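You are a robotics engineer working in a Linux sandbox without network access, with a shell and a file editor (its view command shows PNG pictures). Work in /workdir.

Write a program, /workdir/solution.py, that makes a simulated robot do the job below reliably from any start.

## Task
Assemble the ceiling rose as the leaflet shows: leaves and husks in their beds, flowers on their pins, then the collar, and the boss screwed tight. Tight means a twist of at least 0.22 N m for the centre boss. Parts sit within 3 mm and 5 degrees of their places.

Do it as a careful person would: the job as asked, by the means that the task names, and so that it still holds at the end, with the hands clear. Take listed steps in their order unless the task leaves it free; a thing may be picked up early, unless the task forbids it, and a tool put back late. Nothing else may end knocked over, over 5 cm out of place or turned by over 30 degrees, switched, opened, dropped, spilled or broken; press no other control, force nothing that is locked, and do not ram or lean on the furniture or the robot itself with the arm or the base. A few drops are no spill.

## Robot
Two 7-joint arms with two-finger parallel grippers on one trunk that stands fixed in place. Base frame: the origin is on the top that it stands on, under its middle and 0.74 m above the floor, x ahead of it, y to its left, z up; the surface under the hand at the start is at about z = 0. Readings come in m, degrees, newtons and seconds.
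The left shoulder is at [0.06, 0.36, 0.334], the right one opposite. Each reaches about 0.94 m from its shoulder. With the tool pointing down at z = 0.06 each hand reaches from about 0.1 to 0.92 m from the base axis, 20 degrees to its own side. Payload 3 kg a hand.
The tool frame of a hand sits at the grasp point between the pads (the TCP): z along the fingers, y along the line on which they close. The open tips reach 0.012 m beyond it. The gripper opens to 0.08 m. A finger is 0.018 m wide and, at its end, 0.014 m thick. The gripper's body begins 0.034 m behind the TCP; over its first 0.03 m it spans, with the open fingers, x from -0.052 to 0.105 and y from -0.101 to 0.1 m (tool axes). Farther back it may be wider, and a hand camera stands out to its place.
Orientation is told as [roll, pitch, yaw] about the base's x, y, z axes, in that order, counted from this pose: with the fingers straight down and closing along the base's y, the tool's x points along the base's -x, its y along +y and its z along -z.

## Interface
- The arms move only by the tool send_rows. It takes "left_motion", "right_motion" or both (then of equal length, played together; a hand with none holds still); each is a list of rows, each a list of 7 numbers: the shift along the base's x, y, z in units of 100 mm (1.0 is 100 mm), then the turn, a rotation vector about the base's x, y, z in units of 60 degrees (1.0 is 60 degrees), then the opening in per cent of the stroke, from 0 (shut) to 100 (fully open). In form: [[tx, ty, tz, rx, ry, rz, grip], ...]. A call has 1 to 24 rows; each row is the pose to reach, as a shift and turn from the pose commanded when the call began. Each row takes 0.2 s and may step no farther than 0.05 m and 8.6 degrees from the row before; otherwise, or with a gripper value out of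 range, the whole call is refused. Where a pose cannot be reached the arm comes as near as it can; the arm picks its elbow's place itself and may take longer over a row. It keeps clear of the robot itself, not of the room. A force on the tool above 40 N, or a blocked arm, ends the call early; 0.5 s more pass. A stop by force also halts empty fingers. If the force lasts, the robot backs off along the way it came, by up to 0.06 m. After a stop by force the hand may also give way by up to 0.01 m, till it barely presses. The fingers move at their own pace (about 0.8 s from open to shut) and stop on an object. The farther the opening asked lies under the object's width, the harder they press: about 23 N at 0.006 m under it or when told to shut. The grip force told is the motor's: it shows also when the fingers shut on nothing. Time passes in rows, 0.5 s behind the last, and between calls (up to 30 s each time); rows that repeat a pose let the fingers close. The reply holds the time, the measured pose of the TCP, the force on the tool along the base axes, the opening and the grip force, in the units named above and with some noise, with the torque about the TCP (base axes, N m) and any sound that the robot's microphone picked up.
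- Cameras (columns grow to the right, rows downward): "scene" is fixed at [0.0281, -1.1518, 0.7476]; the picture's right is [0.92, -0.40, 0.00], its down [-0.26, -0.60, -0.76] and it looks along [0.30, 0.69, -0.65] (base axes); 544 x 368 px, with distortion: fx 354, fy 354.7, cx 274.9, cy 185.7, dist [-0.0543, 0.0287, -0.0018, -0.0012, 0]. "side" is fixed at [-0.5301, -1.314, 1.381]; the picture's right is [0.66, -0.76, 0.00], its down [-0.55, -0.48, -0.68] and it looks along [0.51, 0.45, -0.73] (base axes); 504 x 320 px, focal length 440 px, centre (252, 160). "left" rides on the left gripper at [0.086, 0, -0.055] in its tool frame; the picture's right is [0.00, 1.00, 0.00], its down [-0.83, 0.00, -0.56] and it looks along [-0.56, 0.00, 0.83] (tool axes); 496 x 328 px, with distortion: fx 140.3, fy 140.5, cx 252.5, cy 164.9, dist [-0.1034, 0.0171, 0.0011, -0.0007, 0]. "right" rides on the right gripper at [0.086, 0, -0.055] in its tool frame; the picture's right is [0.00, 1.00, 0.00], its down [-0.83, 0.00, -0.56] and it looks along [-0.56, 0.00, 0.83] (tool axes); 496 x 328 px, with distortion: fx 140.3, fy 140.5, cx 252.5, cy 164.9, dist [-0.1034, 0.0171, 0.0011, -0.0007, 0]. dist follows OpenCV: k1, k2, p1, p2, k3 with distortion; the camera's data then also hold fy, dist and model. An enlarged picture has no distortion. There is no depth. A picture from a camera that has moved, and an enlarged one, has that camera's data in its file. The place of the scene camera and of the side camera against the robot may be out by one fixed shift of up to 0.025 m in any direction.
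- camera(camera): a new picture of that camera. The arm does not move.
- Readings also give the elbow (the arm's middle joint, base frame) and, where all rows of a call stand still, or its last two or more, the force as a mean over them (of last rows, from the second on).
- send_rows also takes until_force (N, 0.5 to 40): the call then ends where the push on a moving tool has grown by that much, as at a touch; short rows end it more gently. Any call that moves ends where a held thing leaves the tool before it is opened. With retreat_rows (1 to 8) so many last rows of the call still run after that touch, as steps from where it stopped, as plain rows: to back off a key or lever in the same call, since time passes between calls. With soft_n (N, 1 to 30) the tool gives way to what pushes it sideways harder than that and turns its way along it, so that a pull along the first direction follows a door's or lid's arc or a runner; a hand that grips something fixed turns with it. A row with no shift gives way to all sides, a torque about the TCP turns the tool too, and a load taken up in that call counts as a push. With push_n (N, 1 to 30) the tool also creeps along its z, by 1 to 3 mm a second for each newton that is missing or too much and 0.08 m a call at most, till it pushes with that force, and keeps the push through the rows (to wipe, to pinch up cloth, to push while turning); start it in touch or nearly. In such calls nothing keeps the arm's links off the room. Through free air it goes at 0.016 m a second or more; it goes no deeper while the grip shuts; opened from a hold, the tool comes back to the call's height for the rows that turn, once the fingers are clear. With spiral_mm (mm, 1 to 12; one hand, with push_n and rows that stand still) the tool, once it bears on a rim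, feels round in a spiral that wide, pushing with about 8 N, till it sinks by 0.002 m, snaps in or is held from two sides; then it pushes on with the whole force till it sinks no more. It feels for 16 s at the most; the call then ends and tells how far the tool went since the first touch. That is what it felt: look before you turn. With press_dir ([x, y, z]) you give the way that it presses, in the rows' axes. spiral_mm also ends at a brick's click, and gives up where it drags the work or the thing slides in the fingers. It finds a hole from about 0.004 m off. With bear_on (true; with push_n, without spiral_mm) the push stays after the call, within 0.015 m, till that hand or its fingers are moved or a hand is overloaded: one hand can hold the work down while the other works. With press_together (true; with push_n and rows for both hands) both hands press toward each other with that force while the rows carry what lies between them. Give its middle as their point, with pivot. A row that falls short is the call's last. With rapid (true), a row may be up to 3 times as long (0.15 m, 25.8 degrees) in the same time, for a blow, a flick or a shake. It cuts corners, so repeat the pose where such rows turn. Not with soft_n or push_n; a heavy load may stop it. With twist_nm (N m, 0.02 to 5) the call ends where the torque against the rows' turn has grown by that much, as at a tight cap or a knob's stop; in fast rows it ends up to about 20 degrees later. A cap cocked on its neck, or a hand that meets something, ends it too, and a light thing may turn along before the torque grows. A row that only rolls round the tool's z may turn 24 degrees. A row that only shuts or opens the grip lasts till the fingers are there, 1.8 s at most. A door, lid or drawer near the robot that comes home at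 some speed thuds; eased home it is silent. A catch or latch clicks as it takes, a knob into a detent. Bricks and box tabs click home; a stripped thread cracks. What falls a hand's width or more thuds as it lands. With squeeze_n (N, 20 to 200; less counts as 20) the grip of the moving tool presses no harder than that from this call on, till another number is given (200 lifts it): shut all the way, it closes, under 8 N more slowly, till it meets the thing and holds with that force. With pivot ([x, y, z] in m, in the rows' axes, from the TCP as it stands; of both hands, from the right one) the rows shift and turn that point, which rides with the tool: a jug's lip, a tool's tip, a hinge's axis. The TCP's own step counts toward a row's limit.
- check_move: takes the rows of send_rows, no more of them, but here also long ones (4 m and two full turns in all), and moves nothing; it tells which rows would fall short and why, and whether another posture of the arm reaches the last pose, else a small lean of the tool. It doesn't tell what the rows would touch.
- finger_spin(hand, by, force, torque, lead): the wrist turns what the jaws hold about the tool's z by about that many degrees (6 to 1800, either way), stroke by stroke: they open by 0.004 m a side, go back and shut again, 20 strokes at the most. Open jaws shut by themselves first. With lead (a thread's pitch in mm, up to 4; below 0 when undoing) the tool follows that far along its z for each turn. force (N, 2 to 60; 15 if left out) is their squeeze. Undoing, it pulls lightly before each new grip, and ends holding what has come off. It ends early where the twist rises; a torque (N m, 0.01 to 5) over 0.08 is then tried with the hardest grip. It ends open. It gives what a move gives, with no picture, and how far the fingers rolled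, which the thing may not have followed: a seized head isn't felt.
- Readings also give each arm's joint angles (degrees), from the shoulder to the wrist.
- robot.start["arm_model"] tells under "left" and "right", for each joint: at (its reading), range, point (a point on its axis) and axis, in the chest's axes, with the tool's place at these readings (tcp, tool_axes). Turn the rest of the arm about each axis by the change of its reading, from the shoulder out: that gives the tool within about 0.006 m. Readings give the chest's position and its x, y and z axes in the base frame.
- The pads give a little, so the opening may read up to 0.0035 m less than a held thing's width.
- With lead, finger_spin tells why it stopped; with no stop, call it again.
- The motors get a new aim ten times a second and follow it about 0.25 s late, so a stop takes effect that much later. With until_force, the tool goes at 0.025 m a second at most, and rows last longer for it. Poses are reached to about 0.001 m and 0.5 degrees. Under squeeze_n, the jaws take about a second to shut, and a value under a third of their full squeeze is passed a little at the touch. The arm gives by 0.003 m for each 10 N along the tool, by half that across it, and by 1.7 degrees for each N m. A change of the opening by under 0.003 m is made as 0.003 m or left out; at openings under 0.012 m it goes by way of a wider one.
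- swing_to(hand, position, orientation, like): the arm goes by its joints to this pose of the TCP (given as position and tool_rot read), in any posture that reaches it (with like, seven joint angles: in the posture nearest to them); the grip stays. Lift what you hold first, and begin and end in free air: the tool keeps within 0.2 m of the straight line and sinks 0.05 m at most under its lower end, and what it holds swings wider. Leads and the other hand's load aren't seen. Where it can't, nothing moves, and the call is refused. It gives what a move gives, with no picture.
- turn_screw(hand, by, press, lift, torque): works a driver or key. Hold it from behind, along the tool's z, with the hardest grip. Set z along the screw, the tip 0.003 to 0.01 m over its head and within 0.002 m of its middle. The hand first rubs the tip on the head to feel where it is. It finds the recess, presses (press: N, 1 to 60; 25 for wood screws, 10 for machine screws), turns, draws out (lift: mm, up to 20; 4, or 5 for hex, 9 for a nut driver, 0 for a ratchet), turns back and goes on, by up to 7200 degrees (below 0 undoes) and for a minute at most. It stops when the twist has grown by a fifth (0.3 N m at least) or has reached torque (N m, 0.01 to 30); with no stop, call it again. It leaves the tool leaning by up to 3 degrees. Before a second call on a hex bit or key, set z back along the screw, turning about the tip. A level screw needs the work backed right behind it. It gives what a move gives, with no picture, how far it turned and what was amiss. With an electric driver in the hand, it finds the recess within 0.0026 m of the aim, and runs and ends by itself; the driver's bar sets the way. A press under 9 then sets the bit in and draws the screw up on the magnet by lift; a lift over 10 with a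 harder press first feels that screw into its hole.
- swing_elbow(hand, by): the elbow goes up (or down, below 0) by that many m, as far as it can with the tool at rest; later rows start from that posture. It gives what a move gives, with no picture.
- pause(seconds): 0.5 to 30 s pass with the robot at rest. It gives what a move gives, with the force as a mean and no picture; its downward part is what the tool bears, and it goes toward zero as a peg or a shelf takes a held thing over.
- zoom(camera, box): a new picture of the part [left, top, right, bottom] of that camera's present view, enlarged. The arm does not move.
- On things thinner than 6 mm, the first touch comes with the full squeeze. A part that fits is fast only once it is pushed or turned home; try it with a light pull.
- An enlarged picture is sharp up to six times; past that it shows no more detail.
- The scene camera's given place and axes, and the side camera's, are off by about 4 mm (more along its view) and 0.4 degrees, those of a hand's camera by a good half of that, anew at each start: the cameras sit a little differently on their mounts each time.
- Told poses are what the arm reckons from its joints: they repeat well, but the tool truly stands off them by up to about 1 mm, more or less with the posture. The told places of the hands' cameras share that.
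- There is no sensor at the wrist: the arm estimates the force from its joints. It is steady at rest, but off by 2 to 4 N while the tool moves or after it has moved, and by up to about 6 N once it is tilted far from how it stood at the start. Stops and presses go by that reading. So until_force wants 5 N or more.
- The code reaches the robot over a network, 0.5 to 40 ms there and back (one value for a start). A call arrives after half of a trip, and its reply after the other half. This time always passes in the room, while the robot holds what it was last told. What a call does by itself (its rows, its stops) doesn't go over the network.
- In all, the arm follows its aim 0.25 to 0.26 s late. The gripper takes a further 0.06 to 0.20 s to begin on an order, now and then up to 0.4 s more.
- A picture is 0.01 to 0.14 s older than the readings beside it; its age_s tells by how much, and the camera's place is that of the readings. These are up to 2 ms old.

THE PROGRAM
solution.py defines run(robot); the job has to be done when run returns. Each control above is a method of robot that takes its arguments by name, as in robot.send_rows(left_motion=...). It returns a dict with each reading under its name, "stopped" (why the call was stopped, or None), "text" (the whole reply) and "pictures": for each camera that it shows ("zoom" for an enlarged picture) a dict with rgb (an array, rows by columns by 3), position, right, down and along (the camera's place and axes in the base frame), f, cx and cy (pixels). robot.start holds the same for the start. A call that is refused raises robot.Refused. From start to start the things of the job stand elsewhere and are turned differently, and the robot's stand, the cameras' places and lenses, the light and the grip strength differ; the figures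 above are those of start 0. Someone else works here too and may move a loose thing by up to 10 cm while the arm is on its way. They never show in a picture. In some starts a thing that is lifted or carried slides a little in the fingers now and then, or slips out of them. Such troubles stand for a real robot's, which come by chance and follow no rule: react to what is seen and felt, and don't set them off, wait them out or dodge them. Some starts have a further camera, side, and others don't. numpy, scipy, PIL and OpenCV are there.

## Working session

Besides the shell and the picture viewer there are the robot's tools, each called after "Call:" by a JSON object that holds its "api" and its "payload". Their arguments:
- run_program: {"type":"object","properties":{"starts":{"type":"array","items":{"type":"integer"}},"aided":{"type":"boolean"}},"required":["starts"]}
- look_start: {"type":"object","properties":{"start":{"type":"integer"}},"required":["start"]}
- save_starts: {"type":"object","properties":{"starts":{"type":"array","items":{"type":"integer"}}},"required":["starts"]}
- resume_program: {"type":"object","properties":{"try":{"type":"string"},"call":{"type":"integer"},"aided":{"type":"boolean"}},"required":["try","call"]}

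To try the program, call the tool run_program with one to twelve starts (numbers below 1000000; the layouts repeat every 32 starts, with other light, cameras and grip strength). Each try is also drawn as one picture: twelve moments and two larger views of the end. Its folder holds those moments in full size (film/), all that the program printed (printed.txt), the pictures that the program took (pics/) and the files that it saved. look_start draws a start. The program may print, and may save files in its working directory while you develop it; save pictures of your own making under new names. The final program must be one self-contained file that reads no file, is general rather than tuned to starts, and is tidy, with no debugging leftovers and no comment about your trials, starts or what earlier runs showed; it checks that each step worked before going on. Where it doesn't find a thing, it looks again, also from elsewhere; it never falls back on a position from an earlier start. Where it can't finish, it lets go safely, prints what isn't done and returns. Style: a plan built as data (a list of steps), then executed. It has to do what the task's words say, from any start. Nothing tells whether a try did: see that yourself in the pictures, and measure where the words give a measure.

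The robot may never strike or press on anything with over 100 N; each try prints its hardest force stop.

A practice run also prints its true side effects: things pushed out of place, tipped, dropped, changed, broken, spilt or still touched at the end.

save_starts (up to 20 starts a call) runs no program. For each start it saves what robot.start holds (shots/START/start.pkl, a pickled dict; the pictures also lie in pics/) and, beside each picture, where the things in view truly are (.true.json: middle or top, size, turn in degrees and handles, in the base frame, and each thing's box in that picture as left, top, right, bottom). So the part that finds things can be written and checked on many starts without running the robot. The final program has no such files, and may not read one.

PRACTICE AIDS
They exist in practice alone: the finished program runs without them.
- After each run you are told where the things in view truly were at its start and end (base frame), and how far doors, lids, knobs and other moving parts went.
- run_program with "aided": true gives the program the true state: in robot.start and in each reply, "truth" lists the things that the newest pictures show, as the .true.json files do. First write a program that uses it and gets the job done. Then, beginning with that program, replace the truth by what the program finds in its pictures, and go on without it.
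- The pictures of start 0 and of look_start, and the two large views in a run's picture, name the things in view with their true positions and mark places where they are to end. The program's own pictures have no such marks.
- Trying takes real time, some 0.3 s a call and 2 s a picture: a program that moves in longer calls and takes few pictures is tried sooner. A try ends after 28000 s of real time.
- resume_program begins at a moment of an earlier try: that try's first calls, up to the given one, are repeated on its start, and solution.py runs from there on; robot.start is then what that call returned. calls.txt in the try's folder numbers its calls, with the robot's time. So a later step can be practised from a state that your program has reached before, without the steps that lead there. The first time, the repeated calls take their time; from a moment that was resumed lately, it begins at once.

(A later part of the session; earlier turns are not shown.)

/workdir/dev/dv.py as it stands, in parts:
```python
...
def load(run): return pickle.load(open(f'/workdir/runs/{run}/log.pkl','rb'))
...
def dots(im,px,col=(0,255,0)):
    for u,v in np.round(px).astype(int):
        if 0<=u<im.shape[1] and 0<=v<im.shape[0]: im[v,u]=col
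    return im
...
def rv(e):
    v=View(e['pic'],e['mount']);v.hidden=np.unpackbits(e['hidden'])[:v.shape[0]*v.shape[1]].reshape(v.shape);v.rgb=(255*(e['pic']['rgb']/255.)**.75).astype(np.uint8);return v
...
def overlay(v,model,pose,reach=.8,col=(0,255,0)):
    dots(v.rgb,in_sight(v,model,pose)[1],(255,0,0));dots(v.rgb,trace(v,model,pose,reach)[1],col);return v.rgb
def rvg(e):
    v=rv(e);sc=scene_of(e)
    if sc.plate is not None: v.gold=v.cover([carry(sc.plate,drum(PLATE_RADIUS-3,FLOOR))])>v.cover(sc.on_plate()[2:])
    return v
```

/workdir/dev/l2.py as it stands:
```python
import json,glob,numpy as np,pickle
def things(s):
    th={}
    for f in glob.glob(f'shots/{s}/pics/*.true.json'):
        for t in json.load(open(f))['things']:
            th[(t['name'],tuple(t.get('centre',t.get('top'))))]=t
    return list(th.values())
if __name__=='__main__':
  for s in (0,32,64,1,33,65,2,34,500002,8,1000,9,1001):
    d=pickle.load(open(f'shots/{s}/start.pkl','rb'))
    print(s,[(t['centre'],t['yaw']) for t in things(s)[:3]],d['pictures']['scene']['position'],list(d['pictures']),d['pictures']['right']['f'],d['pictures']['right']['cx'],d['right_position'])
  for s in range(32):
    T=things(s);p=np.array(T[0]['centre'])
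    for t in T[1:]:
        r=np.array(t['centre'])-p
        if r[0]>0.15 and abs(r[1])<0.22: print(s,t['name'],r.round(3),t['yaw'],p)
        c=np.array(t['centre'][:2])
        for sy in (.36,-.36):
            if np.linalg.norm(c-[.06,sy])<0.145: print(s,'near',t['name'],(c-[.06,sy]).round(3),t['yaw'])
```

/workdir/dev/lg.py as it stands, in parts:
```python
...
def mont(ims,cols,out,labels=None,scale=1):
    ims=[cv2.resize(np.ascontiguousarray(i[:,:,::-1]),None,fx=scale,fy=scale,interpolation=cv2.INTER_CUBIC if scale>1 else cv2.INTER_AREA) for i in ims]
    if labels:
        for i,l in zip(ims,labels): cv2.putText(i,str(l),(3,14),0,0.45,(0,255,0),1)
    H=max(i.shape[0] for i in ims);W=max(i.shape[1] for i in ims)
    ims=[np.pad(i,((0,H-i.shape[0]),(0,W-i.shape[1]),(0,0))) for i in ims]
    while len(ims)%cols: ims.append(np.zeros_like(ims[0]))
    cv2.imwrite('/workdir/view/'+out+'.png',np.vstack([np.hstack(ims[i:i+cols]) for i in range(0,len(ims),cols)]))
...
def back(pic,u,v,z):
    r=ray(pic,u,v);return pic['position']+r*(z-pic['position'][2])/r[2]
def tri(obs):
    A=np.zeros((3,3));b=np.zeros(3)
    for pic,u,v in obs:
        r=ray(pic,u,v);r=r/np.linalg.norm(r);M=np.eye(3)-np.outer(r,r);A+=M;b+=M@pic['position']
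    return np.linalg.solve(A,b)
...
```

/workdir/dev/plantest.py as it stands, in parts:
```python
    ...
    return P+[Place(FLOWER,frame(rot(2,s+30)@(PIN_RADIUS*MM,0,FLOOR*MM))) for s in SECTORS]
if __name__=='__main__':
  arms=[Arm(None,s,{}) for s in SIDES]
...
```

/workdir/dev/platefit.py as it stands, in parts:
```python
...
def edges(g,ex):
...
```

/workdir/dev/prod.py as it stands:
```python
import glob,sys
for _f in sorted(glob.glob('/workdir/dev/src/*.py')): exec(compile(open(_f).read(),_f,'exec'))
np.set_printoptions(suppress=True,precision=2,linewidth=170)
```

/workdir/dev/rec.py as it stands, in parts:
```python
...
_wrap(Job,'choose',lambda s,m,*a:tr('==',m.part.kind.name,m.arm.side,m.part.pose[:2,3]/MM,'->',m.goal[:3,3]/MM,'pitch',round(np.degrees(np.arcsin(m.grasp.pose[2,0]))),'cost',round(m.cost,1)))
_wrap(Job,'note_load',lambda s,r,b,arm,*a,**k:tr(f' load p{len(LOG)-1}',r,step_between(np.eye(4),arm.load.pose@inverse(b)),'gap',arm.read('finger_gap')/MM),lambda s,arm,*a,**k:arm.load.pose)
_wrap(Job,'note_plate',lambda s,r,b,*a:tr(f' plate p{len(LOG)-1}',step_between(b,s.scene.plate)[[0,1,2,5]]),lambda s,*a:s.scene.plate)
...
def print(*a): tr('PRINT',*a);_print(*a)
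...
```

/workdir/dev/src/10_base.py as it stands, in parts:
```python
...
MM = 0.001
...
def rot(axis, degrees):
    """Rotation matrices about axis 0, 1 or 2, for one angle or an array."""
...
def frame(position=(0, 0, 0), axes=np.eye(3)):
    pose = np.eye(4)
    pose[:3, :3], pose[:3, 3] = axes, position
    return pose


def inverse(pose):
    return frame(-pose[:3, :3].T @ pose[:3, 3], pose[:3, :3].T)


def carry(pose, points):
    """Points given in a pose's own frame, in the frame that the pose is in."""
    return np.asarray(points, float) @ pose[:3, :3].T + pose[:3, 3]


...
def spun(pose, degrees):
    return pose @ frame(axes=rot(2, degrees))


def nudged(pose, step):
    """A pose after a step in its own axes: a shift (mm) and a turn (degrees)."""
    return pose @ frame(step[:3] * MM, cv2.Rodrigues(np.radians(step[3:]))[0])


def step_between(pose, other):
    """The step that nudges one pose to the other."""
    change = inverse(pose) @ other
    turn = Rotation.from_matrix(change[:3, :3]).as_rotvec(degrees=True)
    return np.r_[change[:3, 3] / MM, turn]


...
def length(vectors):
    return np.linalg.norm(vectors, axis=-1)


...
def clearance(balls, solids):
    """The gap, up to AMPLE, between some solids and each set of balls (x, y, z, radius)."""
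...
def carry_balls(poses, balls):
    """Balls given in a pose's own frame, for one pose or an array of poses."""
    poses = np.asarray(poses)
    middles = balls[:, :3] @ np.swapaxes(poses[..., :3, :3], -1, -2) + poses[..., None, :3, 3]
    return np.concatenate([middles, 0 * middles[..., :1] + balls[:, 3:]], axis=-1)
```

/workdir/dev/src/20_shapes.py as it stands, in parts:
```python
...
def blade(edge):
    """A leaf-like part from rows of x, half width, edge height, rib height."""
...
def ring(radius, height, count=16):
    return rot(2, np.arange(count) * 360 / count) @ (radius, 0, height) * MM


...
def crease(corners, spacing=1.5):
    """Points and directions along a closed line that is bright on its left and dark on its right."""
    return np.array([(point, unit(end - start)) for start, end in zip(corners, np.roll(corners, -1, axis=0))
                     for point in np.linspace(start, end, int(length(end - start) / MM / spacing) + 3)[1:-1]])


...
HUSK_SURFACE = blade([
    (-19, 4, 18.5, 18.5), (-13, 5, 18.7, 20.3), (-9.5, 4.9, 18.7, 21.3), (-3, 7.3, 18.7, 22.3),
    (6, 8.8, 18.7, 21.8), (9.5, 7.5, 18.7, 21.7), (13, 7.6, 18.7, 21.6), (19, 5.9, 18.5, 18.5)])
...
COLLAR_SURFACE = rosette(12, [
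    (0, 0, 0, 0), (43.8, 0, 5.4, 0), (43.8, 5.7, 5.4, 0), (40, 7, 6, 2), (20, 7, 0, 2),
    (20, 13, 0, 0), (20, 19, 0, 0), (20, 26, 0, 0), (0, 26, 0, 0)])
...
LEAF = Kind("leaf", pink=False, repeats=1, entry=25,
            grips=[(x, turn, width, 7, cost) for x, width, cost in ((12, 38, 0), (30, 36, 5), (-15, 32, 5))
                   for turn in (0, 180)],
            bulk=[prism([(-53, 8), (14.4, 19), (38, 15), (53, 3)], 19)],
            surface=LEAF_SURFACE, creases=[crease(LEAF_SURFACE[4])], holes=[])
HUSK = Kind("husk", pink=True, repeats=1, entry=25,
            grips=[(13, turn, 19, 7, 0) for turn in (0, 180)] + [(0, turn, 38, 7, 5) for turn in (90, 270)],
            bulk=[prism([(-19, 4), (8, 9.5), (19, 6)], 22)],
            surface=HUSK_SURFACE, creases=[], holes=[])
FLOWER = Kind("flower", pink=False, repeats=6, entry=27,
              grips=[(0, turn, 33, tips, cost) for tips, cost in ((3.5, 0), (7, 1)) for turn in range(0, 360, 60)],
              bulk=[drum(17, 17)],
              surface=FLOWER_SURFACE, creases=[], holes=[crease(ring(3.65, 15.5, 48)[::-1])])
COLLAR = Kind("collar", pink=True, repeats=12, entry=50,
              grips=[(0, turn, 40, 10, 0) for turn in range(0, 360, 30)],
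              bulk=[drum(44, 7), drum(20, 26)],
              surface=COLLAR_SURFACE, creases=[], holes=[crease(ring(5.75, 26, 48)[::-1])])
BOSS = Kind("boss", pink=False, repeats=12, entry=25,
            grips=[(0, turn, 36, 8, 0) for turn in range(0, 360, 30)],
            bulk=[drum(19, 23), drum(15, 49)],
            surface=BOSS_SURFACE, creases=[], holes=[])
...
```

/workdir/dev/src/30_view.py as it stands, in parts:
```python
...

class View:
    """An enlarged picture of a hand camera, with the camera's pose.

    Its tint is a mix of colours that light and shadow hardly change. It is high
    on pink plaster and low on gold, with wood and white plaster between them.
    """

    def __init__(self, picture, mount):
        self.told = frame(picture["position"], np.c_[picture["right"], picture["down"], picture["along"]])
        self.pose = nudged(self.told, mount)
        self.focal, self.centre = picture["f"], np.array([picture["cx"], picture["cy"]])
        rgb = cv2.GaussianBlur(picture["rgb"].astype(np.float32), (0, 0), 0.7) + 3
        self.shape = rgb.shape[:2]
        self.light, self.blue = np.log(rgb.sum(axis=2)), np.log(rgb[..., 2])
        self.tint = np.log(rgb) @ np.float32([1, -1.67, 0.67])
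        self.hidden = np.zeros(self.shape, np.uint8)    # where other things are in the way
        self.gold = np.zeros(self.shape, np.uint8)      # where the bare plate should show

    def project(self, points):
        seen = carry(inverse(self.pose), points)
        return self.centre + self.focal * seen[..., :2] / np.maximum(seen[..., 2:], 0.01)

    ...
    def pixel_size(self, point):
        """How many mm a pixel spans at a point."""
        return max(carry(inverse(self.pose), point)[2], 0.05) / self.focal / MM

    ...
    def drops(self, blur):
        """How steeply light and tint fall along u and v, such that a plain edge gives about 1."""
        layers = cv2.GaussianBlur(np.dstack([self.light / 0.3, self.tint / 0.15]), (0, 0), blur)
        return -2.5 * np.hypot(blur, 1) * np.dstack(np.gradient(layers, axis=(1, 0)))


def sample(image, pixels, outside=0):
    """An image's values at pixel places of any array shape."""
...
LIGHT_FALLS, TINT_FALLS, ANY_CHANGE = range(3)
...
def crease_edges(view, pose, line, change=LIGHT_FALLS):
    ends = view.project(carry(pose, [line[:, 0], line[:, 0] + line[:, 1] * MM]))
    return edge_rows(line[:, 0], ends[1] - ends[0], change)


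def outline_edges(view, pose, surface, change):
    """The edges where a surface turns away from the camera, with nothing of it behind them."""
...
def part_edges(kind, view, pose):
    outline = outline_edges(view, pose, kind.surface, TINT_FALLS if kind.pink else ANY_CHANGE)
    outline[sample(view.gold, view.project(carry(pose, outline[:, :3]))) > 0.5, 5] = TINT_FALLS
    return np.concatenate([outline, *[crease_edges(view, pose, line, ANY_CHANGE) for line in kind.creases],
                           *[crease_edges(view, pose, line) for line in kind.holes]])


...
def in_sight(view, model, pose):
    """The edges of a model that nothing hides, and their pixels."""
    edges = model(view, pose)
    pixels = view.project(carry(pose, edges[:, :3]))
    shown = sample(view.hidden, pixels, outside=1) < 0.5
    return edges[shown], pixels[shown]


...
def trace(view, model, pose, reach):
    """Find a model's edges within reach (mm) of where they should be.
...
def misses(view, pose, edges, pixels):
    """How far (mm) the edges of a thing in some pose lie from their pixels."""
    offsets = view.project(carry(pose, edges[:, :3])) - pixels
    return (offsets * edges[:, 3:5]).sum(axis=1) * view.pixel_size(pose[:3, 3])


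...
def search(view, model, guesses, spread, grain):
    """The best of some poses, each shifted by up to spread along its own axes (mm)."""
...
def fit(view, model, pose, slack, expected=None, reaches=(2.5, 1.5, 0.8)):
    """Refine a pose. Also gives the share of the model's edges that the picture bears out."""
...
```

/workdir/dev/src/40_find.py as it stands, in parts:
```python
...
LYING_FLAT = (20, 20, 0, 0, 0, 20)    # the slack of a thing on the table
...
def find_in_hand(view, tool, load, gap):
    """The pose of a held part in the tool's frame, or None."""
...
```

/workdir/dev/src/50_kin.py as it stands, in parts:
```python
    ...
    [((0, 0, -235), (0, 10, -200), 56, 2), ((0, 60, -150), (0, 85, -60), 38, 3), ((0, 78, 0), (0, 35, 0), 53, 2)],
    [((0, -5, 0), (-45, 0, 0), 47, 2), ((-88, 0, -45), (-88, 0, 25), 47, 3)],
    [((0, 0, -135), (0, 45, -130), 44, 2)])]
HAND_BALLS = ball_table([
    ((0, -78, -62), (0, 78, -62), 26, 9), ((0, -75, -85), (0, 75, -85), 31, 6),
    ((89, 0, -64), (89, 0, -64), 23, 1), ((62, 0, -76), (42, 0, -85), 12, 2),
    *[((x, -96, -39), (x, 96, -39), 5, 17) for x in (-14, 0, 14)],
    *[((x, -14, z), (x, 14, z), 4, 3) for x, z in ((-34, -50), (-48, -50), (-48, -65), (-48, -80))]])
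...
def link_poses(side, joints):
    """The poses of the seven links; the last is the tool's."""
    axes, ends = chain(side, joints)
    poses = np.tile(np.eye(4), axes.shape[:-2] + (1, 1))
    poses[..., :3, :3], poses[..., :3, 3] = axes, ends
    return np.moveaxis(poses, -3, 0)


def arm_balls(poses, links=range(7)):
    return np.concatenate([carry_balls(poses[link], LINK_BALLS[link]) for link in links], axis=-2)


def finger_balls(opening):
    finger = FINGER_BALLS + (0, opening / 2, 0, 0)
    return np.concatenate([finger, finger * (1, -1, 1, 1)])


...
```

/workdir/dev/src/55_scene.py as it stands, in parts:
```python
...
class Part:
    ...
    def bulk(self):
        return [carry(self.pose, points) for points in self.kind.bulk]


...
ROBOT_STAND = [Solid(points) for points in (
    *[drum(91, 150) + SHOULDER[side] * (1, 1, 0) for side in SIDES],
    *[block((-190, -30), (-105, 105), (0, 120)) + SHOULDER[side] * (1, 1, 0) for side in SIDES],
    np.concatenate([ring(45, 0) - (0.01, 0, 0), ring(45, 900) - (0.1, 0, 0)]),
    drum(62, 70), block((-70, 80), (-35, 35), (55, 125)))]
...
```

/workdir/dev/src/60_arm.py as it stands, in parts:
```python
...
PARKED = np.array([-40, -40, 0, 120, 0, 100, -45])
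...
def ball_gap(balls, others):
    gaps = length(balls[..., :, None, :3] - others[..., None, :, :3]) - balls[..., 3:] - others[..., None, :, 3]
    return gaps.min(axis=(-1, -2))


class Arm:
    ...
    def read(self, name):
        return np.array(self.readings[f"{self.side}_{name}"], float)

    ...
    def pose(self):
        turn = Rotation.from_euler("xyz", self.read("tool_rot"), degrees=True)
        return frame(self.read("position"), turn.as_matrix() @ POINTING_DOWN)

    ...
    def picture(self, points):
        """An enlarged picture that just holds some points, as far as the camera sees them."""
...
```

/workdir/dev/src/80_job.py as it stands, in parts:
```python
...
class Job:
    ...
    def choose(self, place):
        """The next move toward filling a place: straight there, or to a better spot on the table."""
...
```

View /workdir/runs/013_start29/film.png

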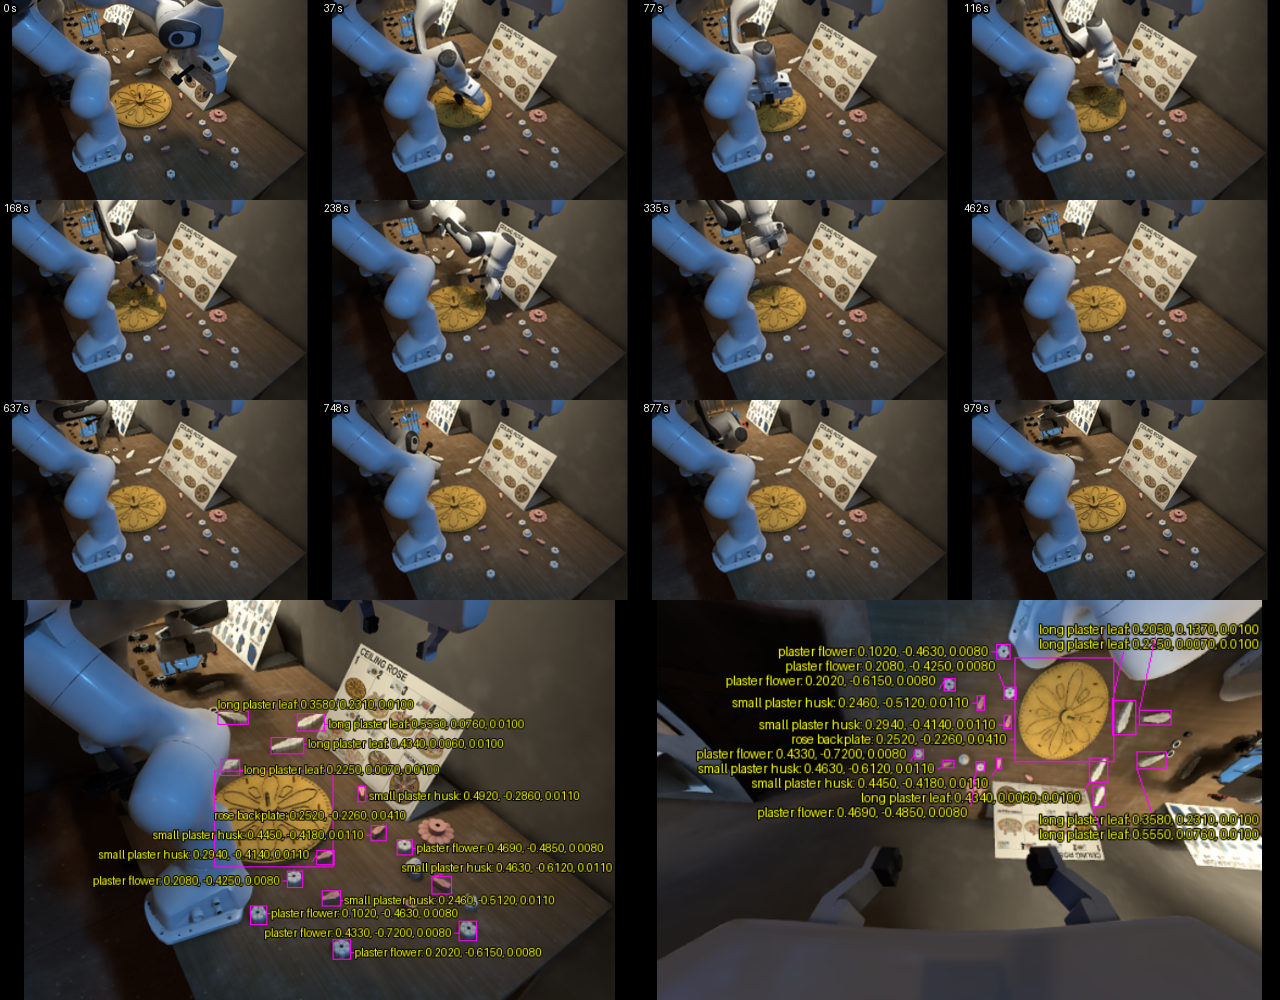

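```bash
cd /workdir/dev; export OMP_NUM_THREADS=1; sed -i 's/\[((0, -5, 0), (-45, 0, 0), 47, 2), ((-88, 0, -45), (-88, 0, 25), 47, 3)\]/[((88, -5, 0), (43, 0, 0), 47, 2), ((0, 0, -45), (0, 0, 25), 47, 3)]/' src/50_kin.py; cat > guard.py <<'E'
import sys,re
from dv import *
L=load('013_start29');out={}
for e in L:
    m=re.search(r'(robot.s body|other arm|joint [\d, ]+ at|stretched|force on the tool|blocked)',e['text'])
    if m and 'force' in m[1] or e['tag']=='pole': continue
    P=link_poses('left',e['q']);o=link_poses('right',e['qo'])
    hand=carry_balls(P[6],np.r_[HAND_BALLS,finger_balls(.08)])
    parts=[arm_balls(P,[k]) for k in (4,5,6)]+[hand]
    O=arm_balls(o) if e['tag']=='other' else arm_balls(P,range(2))[:9]
    g=[ball_gap(b,O) for b in parts]+[clearance(np.concatenate(parts),ROBOT_STAND[:4])]
    out.setdefault((e['tag'],m[1][:7]),[]).append(str((np.array(g)/MM).astype(int).tolist()).replace(' ',''))
for k,v in out.items(): print(k,*v)
o=link_poses('right',PARKED)
for q in ([69.8,29.5,5.7,90.2,-3.2,80.4,0],[68.5,52.9,6.3,69.1,-5.9,58.3,-144.1],[67.3,41,6.8,84.1,-5.5,55.2,-143.9],[51.9,44.4,27.1,83.4,-22.2,57.6,-195.1],[45.5,29.2,31.2,99.5,-17.7,56.2,-196]):
    P=link_poses('left',q);print([int(ball_gap(b,arm_balls(o))/MM) for b in [arm_balls(P,[k]) for k in (4,5,6)]+[carry_balls(P[6],HAND_BALLS)]])
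print('pole')
for e in L:
    if e['tag']!='pole': continue
    P=link_poses('left',e['q']);B=np.r_[carry_balls(P[6],np.r_[HAND_BALLS,finger_balls(.08)]),arm_balls(P,(4,5,6))]
    a=np.hypot(B[:,0]+.01+.1*B[:,2],B[:,1])-B[:,3];j=a.argmin()
    lo=B[(B[:,2]-B[:,3])<.15];k=(lo[:,0]-lo[:,3]).argmin() if len(lo) else None
    print('body' in e['text'],(B[j]/MM).astype(int),int(a[j]/MM),k is not None and (lo[k]/MM).astype(int),[int(clearance(B,[s])/MM) for s in ROBOT_STAND[4:]],e['q'][[0,1,3]].astype(int))
E
python guard.py
```

```text
('other', 'other a') [109,75,57,-4,25] [77,4,78,111,25] [60,21,4,35,25] [85,8,47,58,25] [160,76,22,9,25] [112,14,89,141,25] [93,15,5,41,25] [108,42,57,8,16] [170,125,101,12,25] [108,19,-4,23,25] [108,19,28,25,25] [104,47,80,118,25] [138,73,21,8,25] [117,77,85,31,18] [162,107,84,21,25] [121,90,74,5,25] [111,16,53,82,25] [94,16,52,39,6] [99,41,4,9,25] [92,10,108,164,25] [83,14,81,117,25] [86,10,70,78,25] [162,86,68,15,25] [93,17,33,43,9]
('other', "robot's") [109,73,47,17,11] [95,18,55,37,5] [126,93,86,40,17] [87,17,41,46,13] [99,36,69,41,9] [93,22,20,36,19] [112,28,62,44,10] [92,20,23,18,19] [120,31,65,44,12] [87,15,31,45,14]
('own', 'joint 4') [70,99,121,54,18] [-50,46,94,70,25] [24,102,80,56,22] [18,65,90,58,25] [-44,45,67,44,14] [-50,46,115,80,25] [-50,45,99,76,25]
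('own', 'joint 2') [-26,49,85,44,25] [-47,45,95,48,25] [-22,51,69,26,25] [-3,44,65,19,25]
('own', "robot's") [87,33,95,54,14] [88,30,96,54,16] [88,130,123,40,12] [64,13,47,69,19] [66,55,107,54,25] [72,96,98,52,16] [81,93,122,68,25] [55,72,65,5,25] [0,18,41,62,12] [74,133,94,54,12] [71,107,103,12,25] [72,17,80,85,25] [85,133,138,51,16] [-21,68,109,21,-3] [67,56,107,53,25] [77,84,159,171,25] [76,48,60,57,16]
[101, 43, 33, -22]
[82, 48, 92, 102]
[86, 53, 53, 78]
[98, 63, 29, 40]
[125, 64, 14, 6]
pole
True [ 10  -8 224  23] 20 [ 75 -80 150   2] [-24, 25, 25] [ 55  -8 157]
False [ -9 -29 324  31] 13 False [-31, 25, 25] [ 73 -31 162]
True [-18 -48 352  47] 8 [ 135 -124  148    2] [-36, 25, 25] [ 84   1 147]
True [  0 -36 244  31] 19 [ 22 -29 150   2] [-25, 25, 23] [ 84  -7 157]
False [ -8  15 329  23] 14 False [-29, 25, 25] [ 61 -20 152]
False [-12  -2 330  23] 7 False [-37, 25, 25] [ 61 -32 163]
False [  1 -10 210   4] 29 [ 35 -54 150   2] [-14, 25, 23] [ 67 -13 162]
False [ -2   9 289   4] 33 False [-10, 25, 25] [ 51 -39 161]
True [ 35   3 181  31] 33 [ 34   9 159  26] [-12, 16, -22] [ 45   3 154]
True [  0 -16 140   5] 24 [  0 -16 140   5] [-19, 16, -34] [ 58   5 150]
True [  2  10 353  47] 1 [ 107 -120  151    2] [-42, 25, 25] [ 10  -2 151]
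True [ -1 -20 139   5] 25 [ 17 -33 162  26] [-19, 19, -12] [ 65   3 157]
False [  2  -5 290   4] 37 False [-6, 25, 25] [ 70 -30 161]
True [ 13  18 239  31] 20 [ 37  43 148   2] [-25, 25, 21] [ 67 -11 157]
True [ 33 -12 181  31] 32 [ 33  -5 159  26] [-12, 16, -22] [ 35   8 150]
False [ -4 -34 250  23] 23 [ 19  40 151   2] [-21, 25, 21] [ 67 -14 164]
True [ 39 -19  92   2] 59 [ 15 -56 141   5] [14, 16, -25] [ 60   0 158]
False [-21  38 224  23] 17 [  8 -53 150   2] [-27, 25, 23] [ 84  -9 160]
True [ 35  75 244  31] 71 [ 56  62 150   2] [25, 25, 25] [ 23 -50 167]
True [  9  -8 157   2] 34 [ 12 -18 148   2] [-10, 25, 21] [ 64   9 134]
False [  8  48 244  31] 33 [ -1  46 150   2] [-11, 25, 23] [ 48 -24 165]
False [-12  12 329  23] 9 False [-35, 25, 25] [ 62 -26 158]
```

```bash
cd /workdir/dev; export OMP_NUM_THREADS=1; cat > /tmp/a.py <<'E'
import sys,re;sys.path.insert(0,'/workdir/dev')
from dv import *
C=[]
for run in ('010_start27','012_start27'):
  for i,e in enumerate(load(run)):
    v=rv(e);p=v.project(np.array([(0,0,0),(0,0,.1)]))
    if carry(inverse(v.pose),(0,0,0))[2]>.1 and (p>10).all() and (p<(486,314)).all(): C.append(v);print(run,i,v.pose[:3,3],round(v.focal))
C=C[:3]
for s in (12,25,18):
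    d=pickle.load(open(f'/workdir/shots/{s}/start.pkl','rb'))
    for c,pic in d['pictures'].items():
        v=View(pic,np.zeros(6));v.rgb=(255*(pic['rgb']/255.)**.7).astype(np.uint8);p=v.project(np.array([(0,0,0),(0,0,.1)]))
        if (p>10).all() and (p<np.array(v.shape[::-1])-10).all() and c in('scene','side'): C.append(v);print(s,c,v.pose[:3,3])
for v in C:
    dots(v.rgb,v.project(np.r_[ring(62,0,40),[(-.01-.1*z,0,z) for z in np.arange(0,.5,.02)]]))
mont([v.rgb for v in C[:6]],3,'a',None,1)
E
python /tmp/a.py
```

```text
010_start27 54 [ 0.27 -0.12  0.49] 319
010_start27 55 [0.26 0.18 0.5 ] 320
010_start27 78 [ 0.25 -0.14  0.49] 319
010_start27 79 [0.25 0.16 0.5 ] 320
12 scene [0.62 0.69 1.  ]
12 side [-0.    0.04  1.19]
25 scene [0.09 0.78 0.78]
25 side [ 0.26 -0.7   0.78]
18 scene [-0.6  -1.23  1.35]
18 side [-0.24 -0.81  0.85]
```

View /workdir/view/a.png

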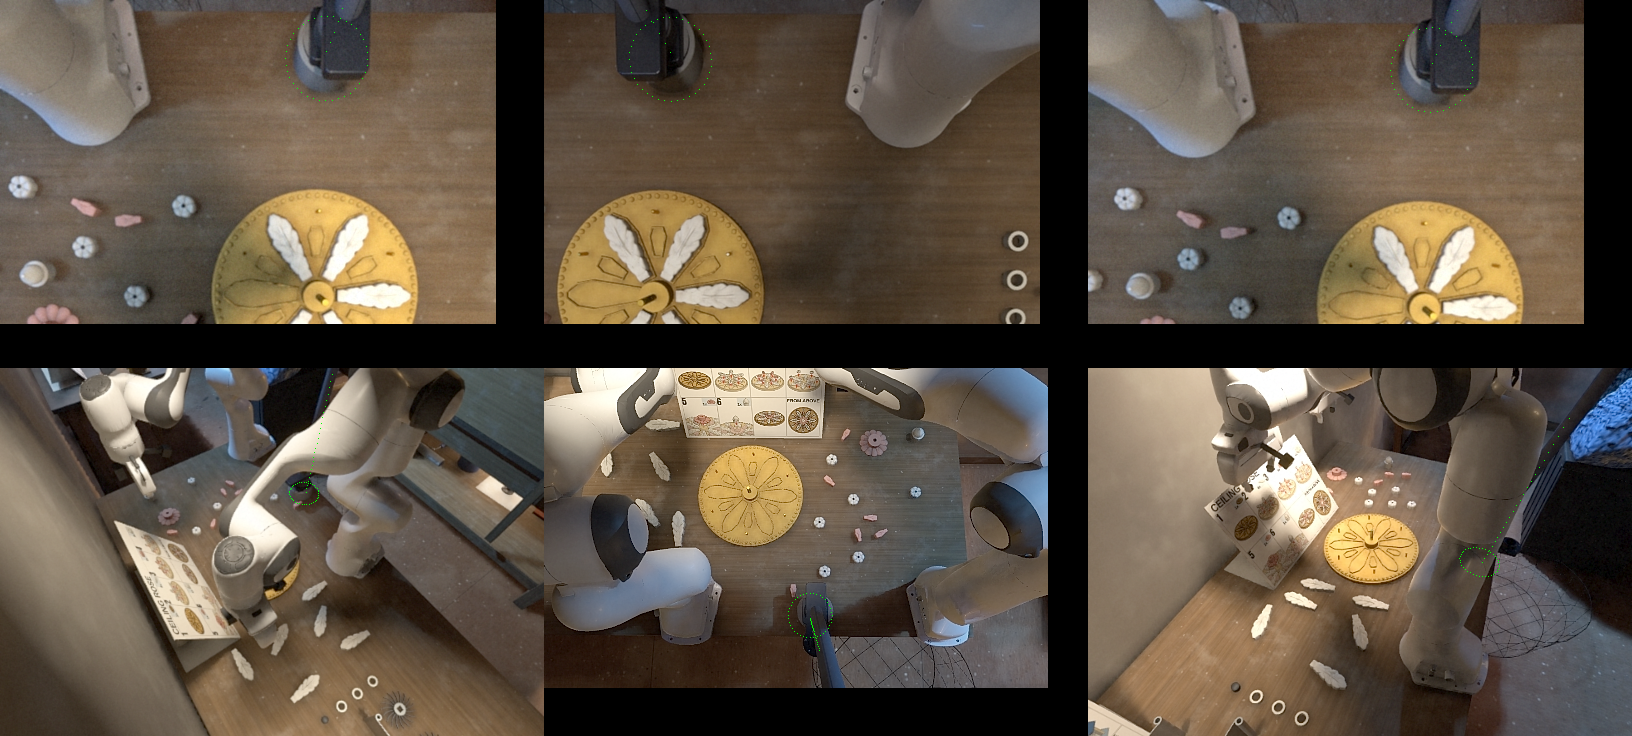

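```bash
cd /workdir/dev; export OMP_NUM_THREADS=1; cat > /tmp/a.py <<'E'
import sys,re;sys.path.insert(0,'/workdir/dev')
from dv import *
from lg import tri,back
L=load('010_start27');a,b=L[54]['pic'],L[55]['pic']
for p,q in (((326,73),(73,73)),((368,73),(115,74)),((344,20),(96,20)),((330,0),(74,0)),((364,0),(108,0))):
    print(tri([(a,*p),(b,*q)])/MM)
print(back(a,296,62,0)/MM,back(a,325,94,0)/MM,back(b,161,62,0)/MM)
print([ (back(a,*p,0)/MM).round() for p in ((82,146),(130,118),(150,102),(140,5),(40,120))])
import os;os.chdir('/workdir')
from l2 import things
for s in range(32):
  for t in things(s)[1:]:
    c=np.array(t['centre'][:2])
    if length(c)<.15 or min(length(c-(.06,.36)),length(c-(.06,-.36)))<.135: print(s,t['name'].split()[-1],(c/MM).astype(int),t['yaw'],end='; ')
E
python /tmp/a.py
```

```text
[ 75.92 -24.58 110.25]
[ 76.49  25.28 110.6 ]
[ 7.88 -1.09 99.21]
[ -7.53 -21.3  110.4 ]
[ -7.56  18.67 110.58]
[  5.13 -44.01   0.  ] [52.57  1.02  0.  ] [ 6.33 50.96  0.  ]
[array([ 133., -373.,    0.]), array([  90., -298.,    0.]), array([  66., -267.,    0.]), array([ -77., -281.,    0.]), array([  93., -437.,    0.])]
3 flower [  86 -234] -78.0; 3 flower [ 173 -313] 71.0; 6 flower [ 178 -343] -10.0; 8 husk [140  17] -155.0; 12 flower [113 -30] 55.0; 12 husk [56 60] 1.0; 18 leaf [124  74] -53.0; 20 flower [ 82 109] -58.0; 20 husk [131 -64] -176.0; 21 flower [ 163 -414] -17.0; 23 flower [ 136 -458] 139.0; 24 flower [ 171 -361] -95.0; 24 flower [121 -29] -98.0; 25 husk [ 99 -36] -169.0; 28 flower [ 101 -241] -91.0; 29 flower [ 101 -463] 87.0; 30 flower [115 -78] -47.0; 
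```

```bash
cd /workdir/dev; export OMP_NUM_THREADS=1; ls -l --time-style=full-iso ../runs/008*/film.png ../runs/01*/film.png | cut -c30-; python - <<'E'
p='/workdir/dev/src/30_view.py';s=open(p).read()
s=s.replace("""        rgb = cv2.GaussianBlur(picture["rgb"].astype(np.float32), (0, 0), 0.7) + 3
""","""        self.colours = rgb = cv2.GaussianBlur(picture["rgb"].astype(np.float32), (0, 0), 0.7) + 3
""")
s=s.replace("""        layers = cv2.GaussianBlur(np.dstack([self.light / 0.3, self.tint / 0.15]), (0, 0), blur)
        return -2.5 * np.hypot(blur, 1) * np.dstack(np.gradient(layers, axis=(1, 0)))
""","""        level = cv2.GaussianBlur(self.colours, (0, 0), blur + 4) + DARK
        slopes = np.gradient(cv2.GaussianBlur(self.colours, (0, 0), blur), axis=(1, 0))
        mix = -2.5 * np.hypot(blur, 1) * np.array([(1.1, 1.1, 1.1), TINT / 0.15])
        return np.dstack([cv2.transform(slope / level, mix) for slope in slopes])
""")
s=s.replace("np.float32([1, -1.67, 0.67])","TINT").replace("class View:","TINT = np.float32([1, -1.67, 0.67])\nDARK = 8\n\n\nclass View:")
open(p,'w').write(s)
E
cat > vt.py <<'E'
# tracking test on pick and seat views, against the truth
from dv import *
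import prod
KN={'long plaster leaf':LEAF,'small plaster husk':HUSK,'plaster flower':FLOWER}
def cases(runs,kind,tags=('pick','seat'),maxpx=.7):
    out=[]
    for run in runs:
        for i,e in enumerate(load(run)):
            if not any(t in e['tag'] for t in tags) or e['load'] or not e['truth']: continue
            v=None
            for t in e['truth']:
                if KN.get(t['name']) is not kind or t['tilt']: continue
                v=v or rvg(e);T=frame((*t['centre'][:2],t['foot_top_z'][0] and .0215),rot(2,t['yaw']))
                px=v.project(carry(T,kind.bulk[0]))
                if (sample(v.hidden,px,1)==0).all() and v.pixel_size(T[:3,3])<maxpx: out.append((f'{run[:3]}:{i}',v,T))
    return out
E
cat > /tmp/a.py <<'E'
import sys,re;sys.path.insert(0,'/workdir/dev')
from vt import *
R=['010_start27','012_start27']
C=cases(R,HUSK);S=cases(R,HUSK,('look_over',),2.5);print(len(C),len(S))
cr=crease(HUSK_SURFACE[4])
def mk(f):
    def contrast(drops,edges,pixels):
        sl=sample(drops,pixels);l,t=np.moveaxis(sl[...,:2]*edges[:,3:4]+sl[...,2:]*edges[:,4:5],-1,0)
        return np.choose(edges[:,5].astype(int),[l,f(l,t),np.hypot(l,.6*t)-.2])
    prod.contrast=contrast
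def score(v,m,p):
    ed,px=in_sight(v,m,p);c=prod.contrast(v.drops(.7),ed,px);return (c/(1+abs(c))).mean()
for name,f in (('tint',lambda l,t:t),('any',lambda l,t:np.hypot(l,.6*t)-.2),('sum',lambda l,t:.7*l+.5*t),('abs',lambda l,t:.7*abs(l)+.5*t-.1),('mix',lambda l,t:.5*abs(l)+.3*l+.5*t-.1)):
  for creases in ([],[cr]):
    mk(f);HUSK.creases=creases;m=partial(part_edges,HUSK);o=''
    for D in (C,S[::2]):
        r=[]
        for n,v,T in D:
            res=[]
            for flip in (0,180):
                p,sh=fit(v,m,search(v,m,[spun(T,flip+a) for a in (-11,-3,5,13)],(6,6,0),1.5),LYING_FLAT);res.append((score(v,m,p),sh,step_between(T,p)))
            r.append([*res[0][2][[0,1,5]],res[0][1],res[0][0]-res[1][0]])
        r=np.array(r);o+=f' | mean {r[:,:3].mean(0)} sd {r[:,:3].std(0)} share {r[:,3].min():.2f} margin {r[:,4].min():.2f} wrong {(r[:,4]<0).sum()}'
    print(name,len(creases),o)
E
python /tmp/a.py
```

```text
406 1970-01-01 00:00:00.000000000 +0000 ../runs/008_start0/film.png
157 1970-01-01 00:00:00.000000000 +0000 ../runs/008_start8/film.png
222 1970-01-01 00:00:00.000000000 +0000 ../runs/010_start27/film.png
498 1970-01-01 00:00:00.000000000 +0000 ../runs/011_start27/film.png
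751 1970-01-01 00:00:00.000000000 +0000 ../runs/012_start27/film.png
367 1970-01-01 00:00:00.000000000 +0000 ../runs/013_start29/film.png
18 92
tint 0  | mean [-0.04 -0.11  0.21] sd [0.68 0.69 1.93] share 0.57 margin 0.05 wrong 0 | mean [-0.27 -0.14 -0.75] sd [1.   1.22 3.92] share 0.57 margin -0.03 wrong 3
tint 1  | mean [ 0.05 -0.13 -0.02] sd [0.55 0.56 0.31] share 0.78 margin 0.18 wrong 0 | mean [-0.29 -0.01 -0.26] sd [0.87 0.87 0.83] share 0.85 margin 0.05 wrong 0
any 0  | mean [ 0.02 -0.09 -0.17] sd [0.56 0.64 0.31] share 0.79 margin 0.18 wrong 0 | mean [-0.18  0.03 -0.22] sd [0.98 1.19 1.51] share 0.53 margin -0.07 wrong 6
any 1  | mean [ 0.08 -0.13 -0.08] sd [0.55 0.6  0.26] share 0.85 margin 0.20 wrong 0 | mean [-0.23 -0.04 -0.13] sd [0.94 0.86 0.8 ] share 0.83 margin 0.07 wrong 0
sum 0  | mean [ 0.03 -0.09 -0.06] sd [0.54 0.65 0.34] share 0.72 margin 0.11 wrong 0 | mean [-0.18 -0.33 -0.34] sd [1.   1.7  2.01] share 0.49 margin -0.08 wrong 4
sum 1  | mean [ 0.06 -0.13 -0.05] sd [0.55 0.6  0.27] share 0.83 margin 0.18 wrong 0 | mean [-0.24 -0.03 -0.17] sd [0.94 0.87 0.83] share 0.82 margin 0.02 wrong 0
abs 0  | mean [ 0.02 -0.08 -0.06] sd [0.55 0.66 0.31] share 0.87 margin 0.17 wrong 0 | mean [-0.22 -0.01 -0.09] sd [0.96 1.22 1.41] share 0.58 margin -0.01 wrong 4
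abs 1  | mean [ 0.05 -0.13 -0.06] sd [0.55 0.6  0.27] share 0.85 margin 0.21 wrong 0 | mean [-0.23 -0.03 -0.15] sd [0.92 0.87 0.83] share 0.85 margin 0.08 wrong 0
mix 0  | mean [ 0.01 -0.08 -0.05] sd [0.54 0.65 0.28] share 0.87 margin 0.16 wrong 0 | mean [-0.23 -0.   -0.15] sd [0.94 1.21 1.48] share 0.55 margin -0.02 wrong 5
mix 1  | mean [ 0.06 -0.13 -0.05] sd [0.55 0.6  0.25] share 0.86 margin 0.21 wrong 0 | mean [-0.23 -0.03 -0.16] sd [0.94 0.87 0.83] share 0.84 margin 0.08 wrong 0
```

```bash
cd /workdir/dev; export OMP_NUM_THREADS=1; python - <<'E'
p='/workdir/dev/src/30_view.py';s=open(p).read()
s=s.replace("""    outline = outline_edges(view, pose, kind.surface, TINT_FALLS if kind.pink else ANY_CHANGE)
    outline[sample(view.gold, view.project(carry(pose, outline[:, :3]))) > 0.5, 5] = TINT_FALLS
    return np.concatenate([outline, *[crease_edges(view, pose, line, ANY_CHANGE) for line in kind.creases],
""","""    return np.concatenate([outline_edges(view, pose, kind.surface, ANY_CHANGE),
                           *[crease_edges(view, pose, line, ANY_CHANGE) for line in kind.creases],
""")
open(p,'w').write(s)
p='/workdir/dev/src/20_shapes.py';s=open(p).read()
s=s.replace("surface=HUSK_SURFACE, creases=[]","surface=HUSK_SURFACE, creases=[crease(HUSK_SURFACE[4])]").replace("surface=COLLAR_SURFACE, creases=[]","surface=COLLAR_SURFACE, creases=[crease(COLLAR_SURFACE[-2], 3)]")
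open(p,'w').write(s)
E
cat > refine.py <<'E'
# bundle adjustment of the shape tables
from vt import *
import re
src=open('/workdir/dev/src/20_shapes.py').read()
def table(name): return np.array(eval(re.search(name+r'_SURFACE = \w+\((?:\d+, )?(\[.*?\])',src,re.S)[1]),float)
def setup(kind):
    T=table(kind.name.upper());sd=np.full(T.shape,.5)
    if kind in(LEAF,HUSK): sd[[0,-1],0]=.15;mk=lambda T:blade(T);cre=lambda S:[crease(S[4])]
    elif kind is BOSS: sd[0]=0;sd[1,1]=0;sd[-1,0]=0;mk=turned;cre=lambda S:[]
    else:
        sd[0]=0;sd[1,[1,3]]=0;sd[T==0]=0;mk=partial(rosette,kind.repeats);cre=(lambda S:[crease(S[-2],3)]) if kind is COLLAR else (lambda S:[])
    H=[length(kind.holes[0][:,0,:2]).mean()/MM,kind.holes[0][0,0,2]/MM] if kind.holes else []
    x0=np.r_[T.ravel(),H];sd=np.r_[sd.ravel(),[1]*len(H)]
    def build(x):
        S=mk(x[:T.size].reshape(T.shape));h=[ring(*x[-2:],48)[::-1]] if H else []
        return S,cre(S),[crease(r) for r in h],np.concatenate([S.reshape(-1,3)]+h)
    return T.shape,x0,sd,build
def gather(runs,kind,limit=14):
    A=[];B=[]
    for run in runs:
        L=load(run);fresh=False
        for i,e in enumerate(L[:-1]):
            if 'pick' in e['tag']:
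                fresh=True;c=np.mean(e['points'],0)
                for k,p in e['loose']:
                    if k==kind.name and length(p[:2,3]-c[:2])<.003 and p[2,3]<.003:
                        v=rv(e);m=partial(part_edges,kind);p,sh=fit(v,m,search(v,m,[spun(p,a) for a in(-6,0,6)],(4,4,0),1),LYING_FLAT)
                        if sh>.8: A.append(dict(v=v,m=m,p=p,p0=p,slack=(9,9,.7,.1,.1,9),n=f'{run[:3]}:{i}'))
            if 'note_load' in e['tag'] and fresh:
                fresh=False
                if e['load'][0]!=kind.name: continue
                v=rv(e);ld=Part(kind,e['load'][1]);q=find_in_hand(v,e['tool'],ld,e['gap'])
                if q is None: continue
                def m(view,pose,tool=e['tool'],gap=e['gap']):
                    ed=part_edges(kind,view,pose);P=carry(inverse(tool)@pose,ed[:,:3]);return ed[(abs(P[:,1])<gap/2-1.5*MM)|(P[:,0]>12*MM)]
                B.append(dict(v=v,m=m,p=e['tool']@q,p0=e['tool']@ld.pose,slack=(1,1,.8,1,1,9),n=f'{run[:3]}:{i}h',tool=e['tool']))
    sub=lambda X:X[::len(X)//limit+1]
    return sub(A)+sub(B)
def refine(kind,runs):
    shape,x0,sd,build=setup(kind);x=x0.copy();V=gather(runs,kind);free=np.flatnonzero(sd)
    for it in range(7):
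        kind.surface,kind.creases,kind.holes,P=build(x);reach=.8 if it<4 else .5
        J=np.array([(build(x+1e-6*np.eye(len(x))[k])[3]-P)/1e-6 if build(x+1e-6*np.eye(len(x))[k])[3].shape==P.shape else 0*P for k in free])
        n=len(free);N=n+6*len(V);Hs=np.zeros((N,N));g=np.zeros(N);Hs[range(n),range(n)]=sd[free]**-2.;g[:n]=(x-x0)[free]/sd[free]**2;st=[]
        for j,o in enumerate(V):
            v,p=o['v'],o['p'];ed,px,sh=trace(v,o['m'],p,reach);r=misses(v,p,ed,px);st.append((np.median(abs(r)),sh))
            near=np.argsort(length(ed[:,None,:3]-P[None]),1)[:,:2];D=J[:,near].mean(2)
            Jm=np.array([(misses(v,p,np.c_[ed[:,:3]+d*.01,ed[:,3:]],px)-r)/.01 for d in D]+[(misses(v,nudged(p,s*.01),ed,px)-r)/.01 for s in np.eye(6)])
            w=(3000 if 'tool' in o else 1000)/(len(r)+20)/(1+(r/.25)**2);ix=np.r_[:n,n+6*j:n+6*j+6]
            Hs[np.ix_(ix,ix)]+=Jm*w@Jm.T;g[ix]+=Jm@(w*r);s=step_between(o['p0'],p);k=np.array(o['slack'])**-2.;k=k/(1+k*s*s/6);Hs[ix[-6:],ix[-6:]]+=k;g[ix[-6:]]+=k*s
        d=-np.linalg.solve(Hs,g);x[free]+=d[:n]
        for j,o in enumerate(V): o['p']=nudged(o['p'],d[n+6*j:n+6*j+6])
        if it in(0,6): print(kind.name,len(V),np.mean(st,0))
    print([tuple(r) for r in x[:np.prod(shape)].reshape(shape).round(1).tolist()],x[np.prod(shape):])
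    S=np.array([np.r_[o['tool'][:3,:3].T@(o['p'][:3,3]-o['p0'][:3,3])/MM,o['tool'][:3,:3].T@o['p0'][:3,:3]@step_between(o['p0'],o['p'])[3:]] for o in V if 'tool' in o]);print('in hand',np.median(S,0),S.std(0))
    return V
if __name__=='__main__':
    ims=[]
    for k in sys.argv[1].split(','):
        V=refine(KIND[k],sys.argv[2:]);o=V[-1];ims.append(overlay(o['v'],o['m'],o['p'],.5))
    mont(ims,2,'a',None,1.5)
E
python refine.py leaf,husk,flower,collar 010_start27 012_start27
```

```text
leaf 16 [0.18 0.9 ]
leaf 16 [0.14 0.92]
[(-52.8, 7.9, 13.3, 13.7), (-45.8, 8.7, 13.2, 15.0), (-41.2, 8.2, 13.5, 17.0), (-36.2, 10.4, 13.6, 18.3), (-25.7, 12.1, 13.2, 18.0), (-21.0, 11.4, 13.1, 18.3), (-15.0, 14.0, 13.7, 19.8), (-5.3, 15.5, 13.2, 19.0), (0.7, 14.4, 14.1, 19.6), (5.5, 17.4, 13.4, 20.4), (15.1, 18.8, 13.6, 19.4), (20.5, 15.0, 13.7, 19.7), (26.5, 16.6, 13.7, 20.0), (37.7, 14.8, 13.3, 17.0), (42.1, 9.6, 13.1, 17.0), (47.1, 7.4, 13.6, 16.1), (52.8, 3.0, 13.3, 13.3)] []
in hand [-0.39  0.88  0.72  0.25 -0.27 -0.23] [0.61 0.65 0.65 0.29 0.92 0.23]
husk 12 [0.15 0.94]
husk 12 [0.14 0.96]
[(-18.8, 3.9, 18.3, 18.4), (-13.4, 5.0, 18.2, 20.3), (-9.4, 4.9, 18.3, 21.3), (-3.5, 7.0, 18.9, 22.3), (5.9, 8.7, 18.8, 21.8), (10.1, 7.5, 18.4, 21.7), (13.5, 7.4, 18.9, 21.6), (18.8, 6.1, 19.2, 19.1)] []
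in hand [ 0.01 -0.72  0.41  0.72 -0.78 -0.64] [0.65 0.09 0.09 0.14 0.26 1.07]
flower 18 [0.16 0.94]
flower 18 [0.12 0.94]
[(0.0, 0.0, 0.0, 0.0), (16.9, 0.0, 2.2, 0.0), (16.8, 4.2, 0.6, 0.0), (16.9, 9.0, 2.2, 0.0), (16.8, 12.2, 1.9, 0.5), (15.7, 14.6, 1.1, 2.7), (13.9, 16.2, 1.5, 2.8), (7.9, 17.0, 1.0, 2.1), (0.0, 15.6, 0.0, 0.0)] [ 3.5 15.8]
in hand [ 0.52  0.71  0.19  0.01 -0.65 -0.29] [0.49 0.63 0.21 0.15 0.17 3.24]
collar 2 [0.16 0.89]
collar 2 [0.13 0.9 ]
[(0.0, 0.0, 0.0, 0.0), (43.5, 0.0, 5.3, 0.0), (43.7, 5.7, 5.5, 0.0), (40.0, 7.0, 6.0, 2.0), (20.0, 7.0, 0.0, 2.0), (20.0, 13.0, 0.0, 0.0), (20.0, 19.0, 0.0, 0.0), (19.8, 26.2, 0.0, 0.0), (0.0, 26.0, 0.0, 0.0)] [ 5.63 26.22]
in hand [-0.42  0.1   1.13  0.52  0.65  6.86] [0. 0. 0. 0. 0. 0.]
```

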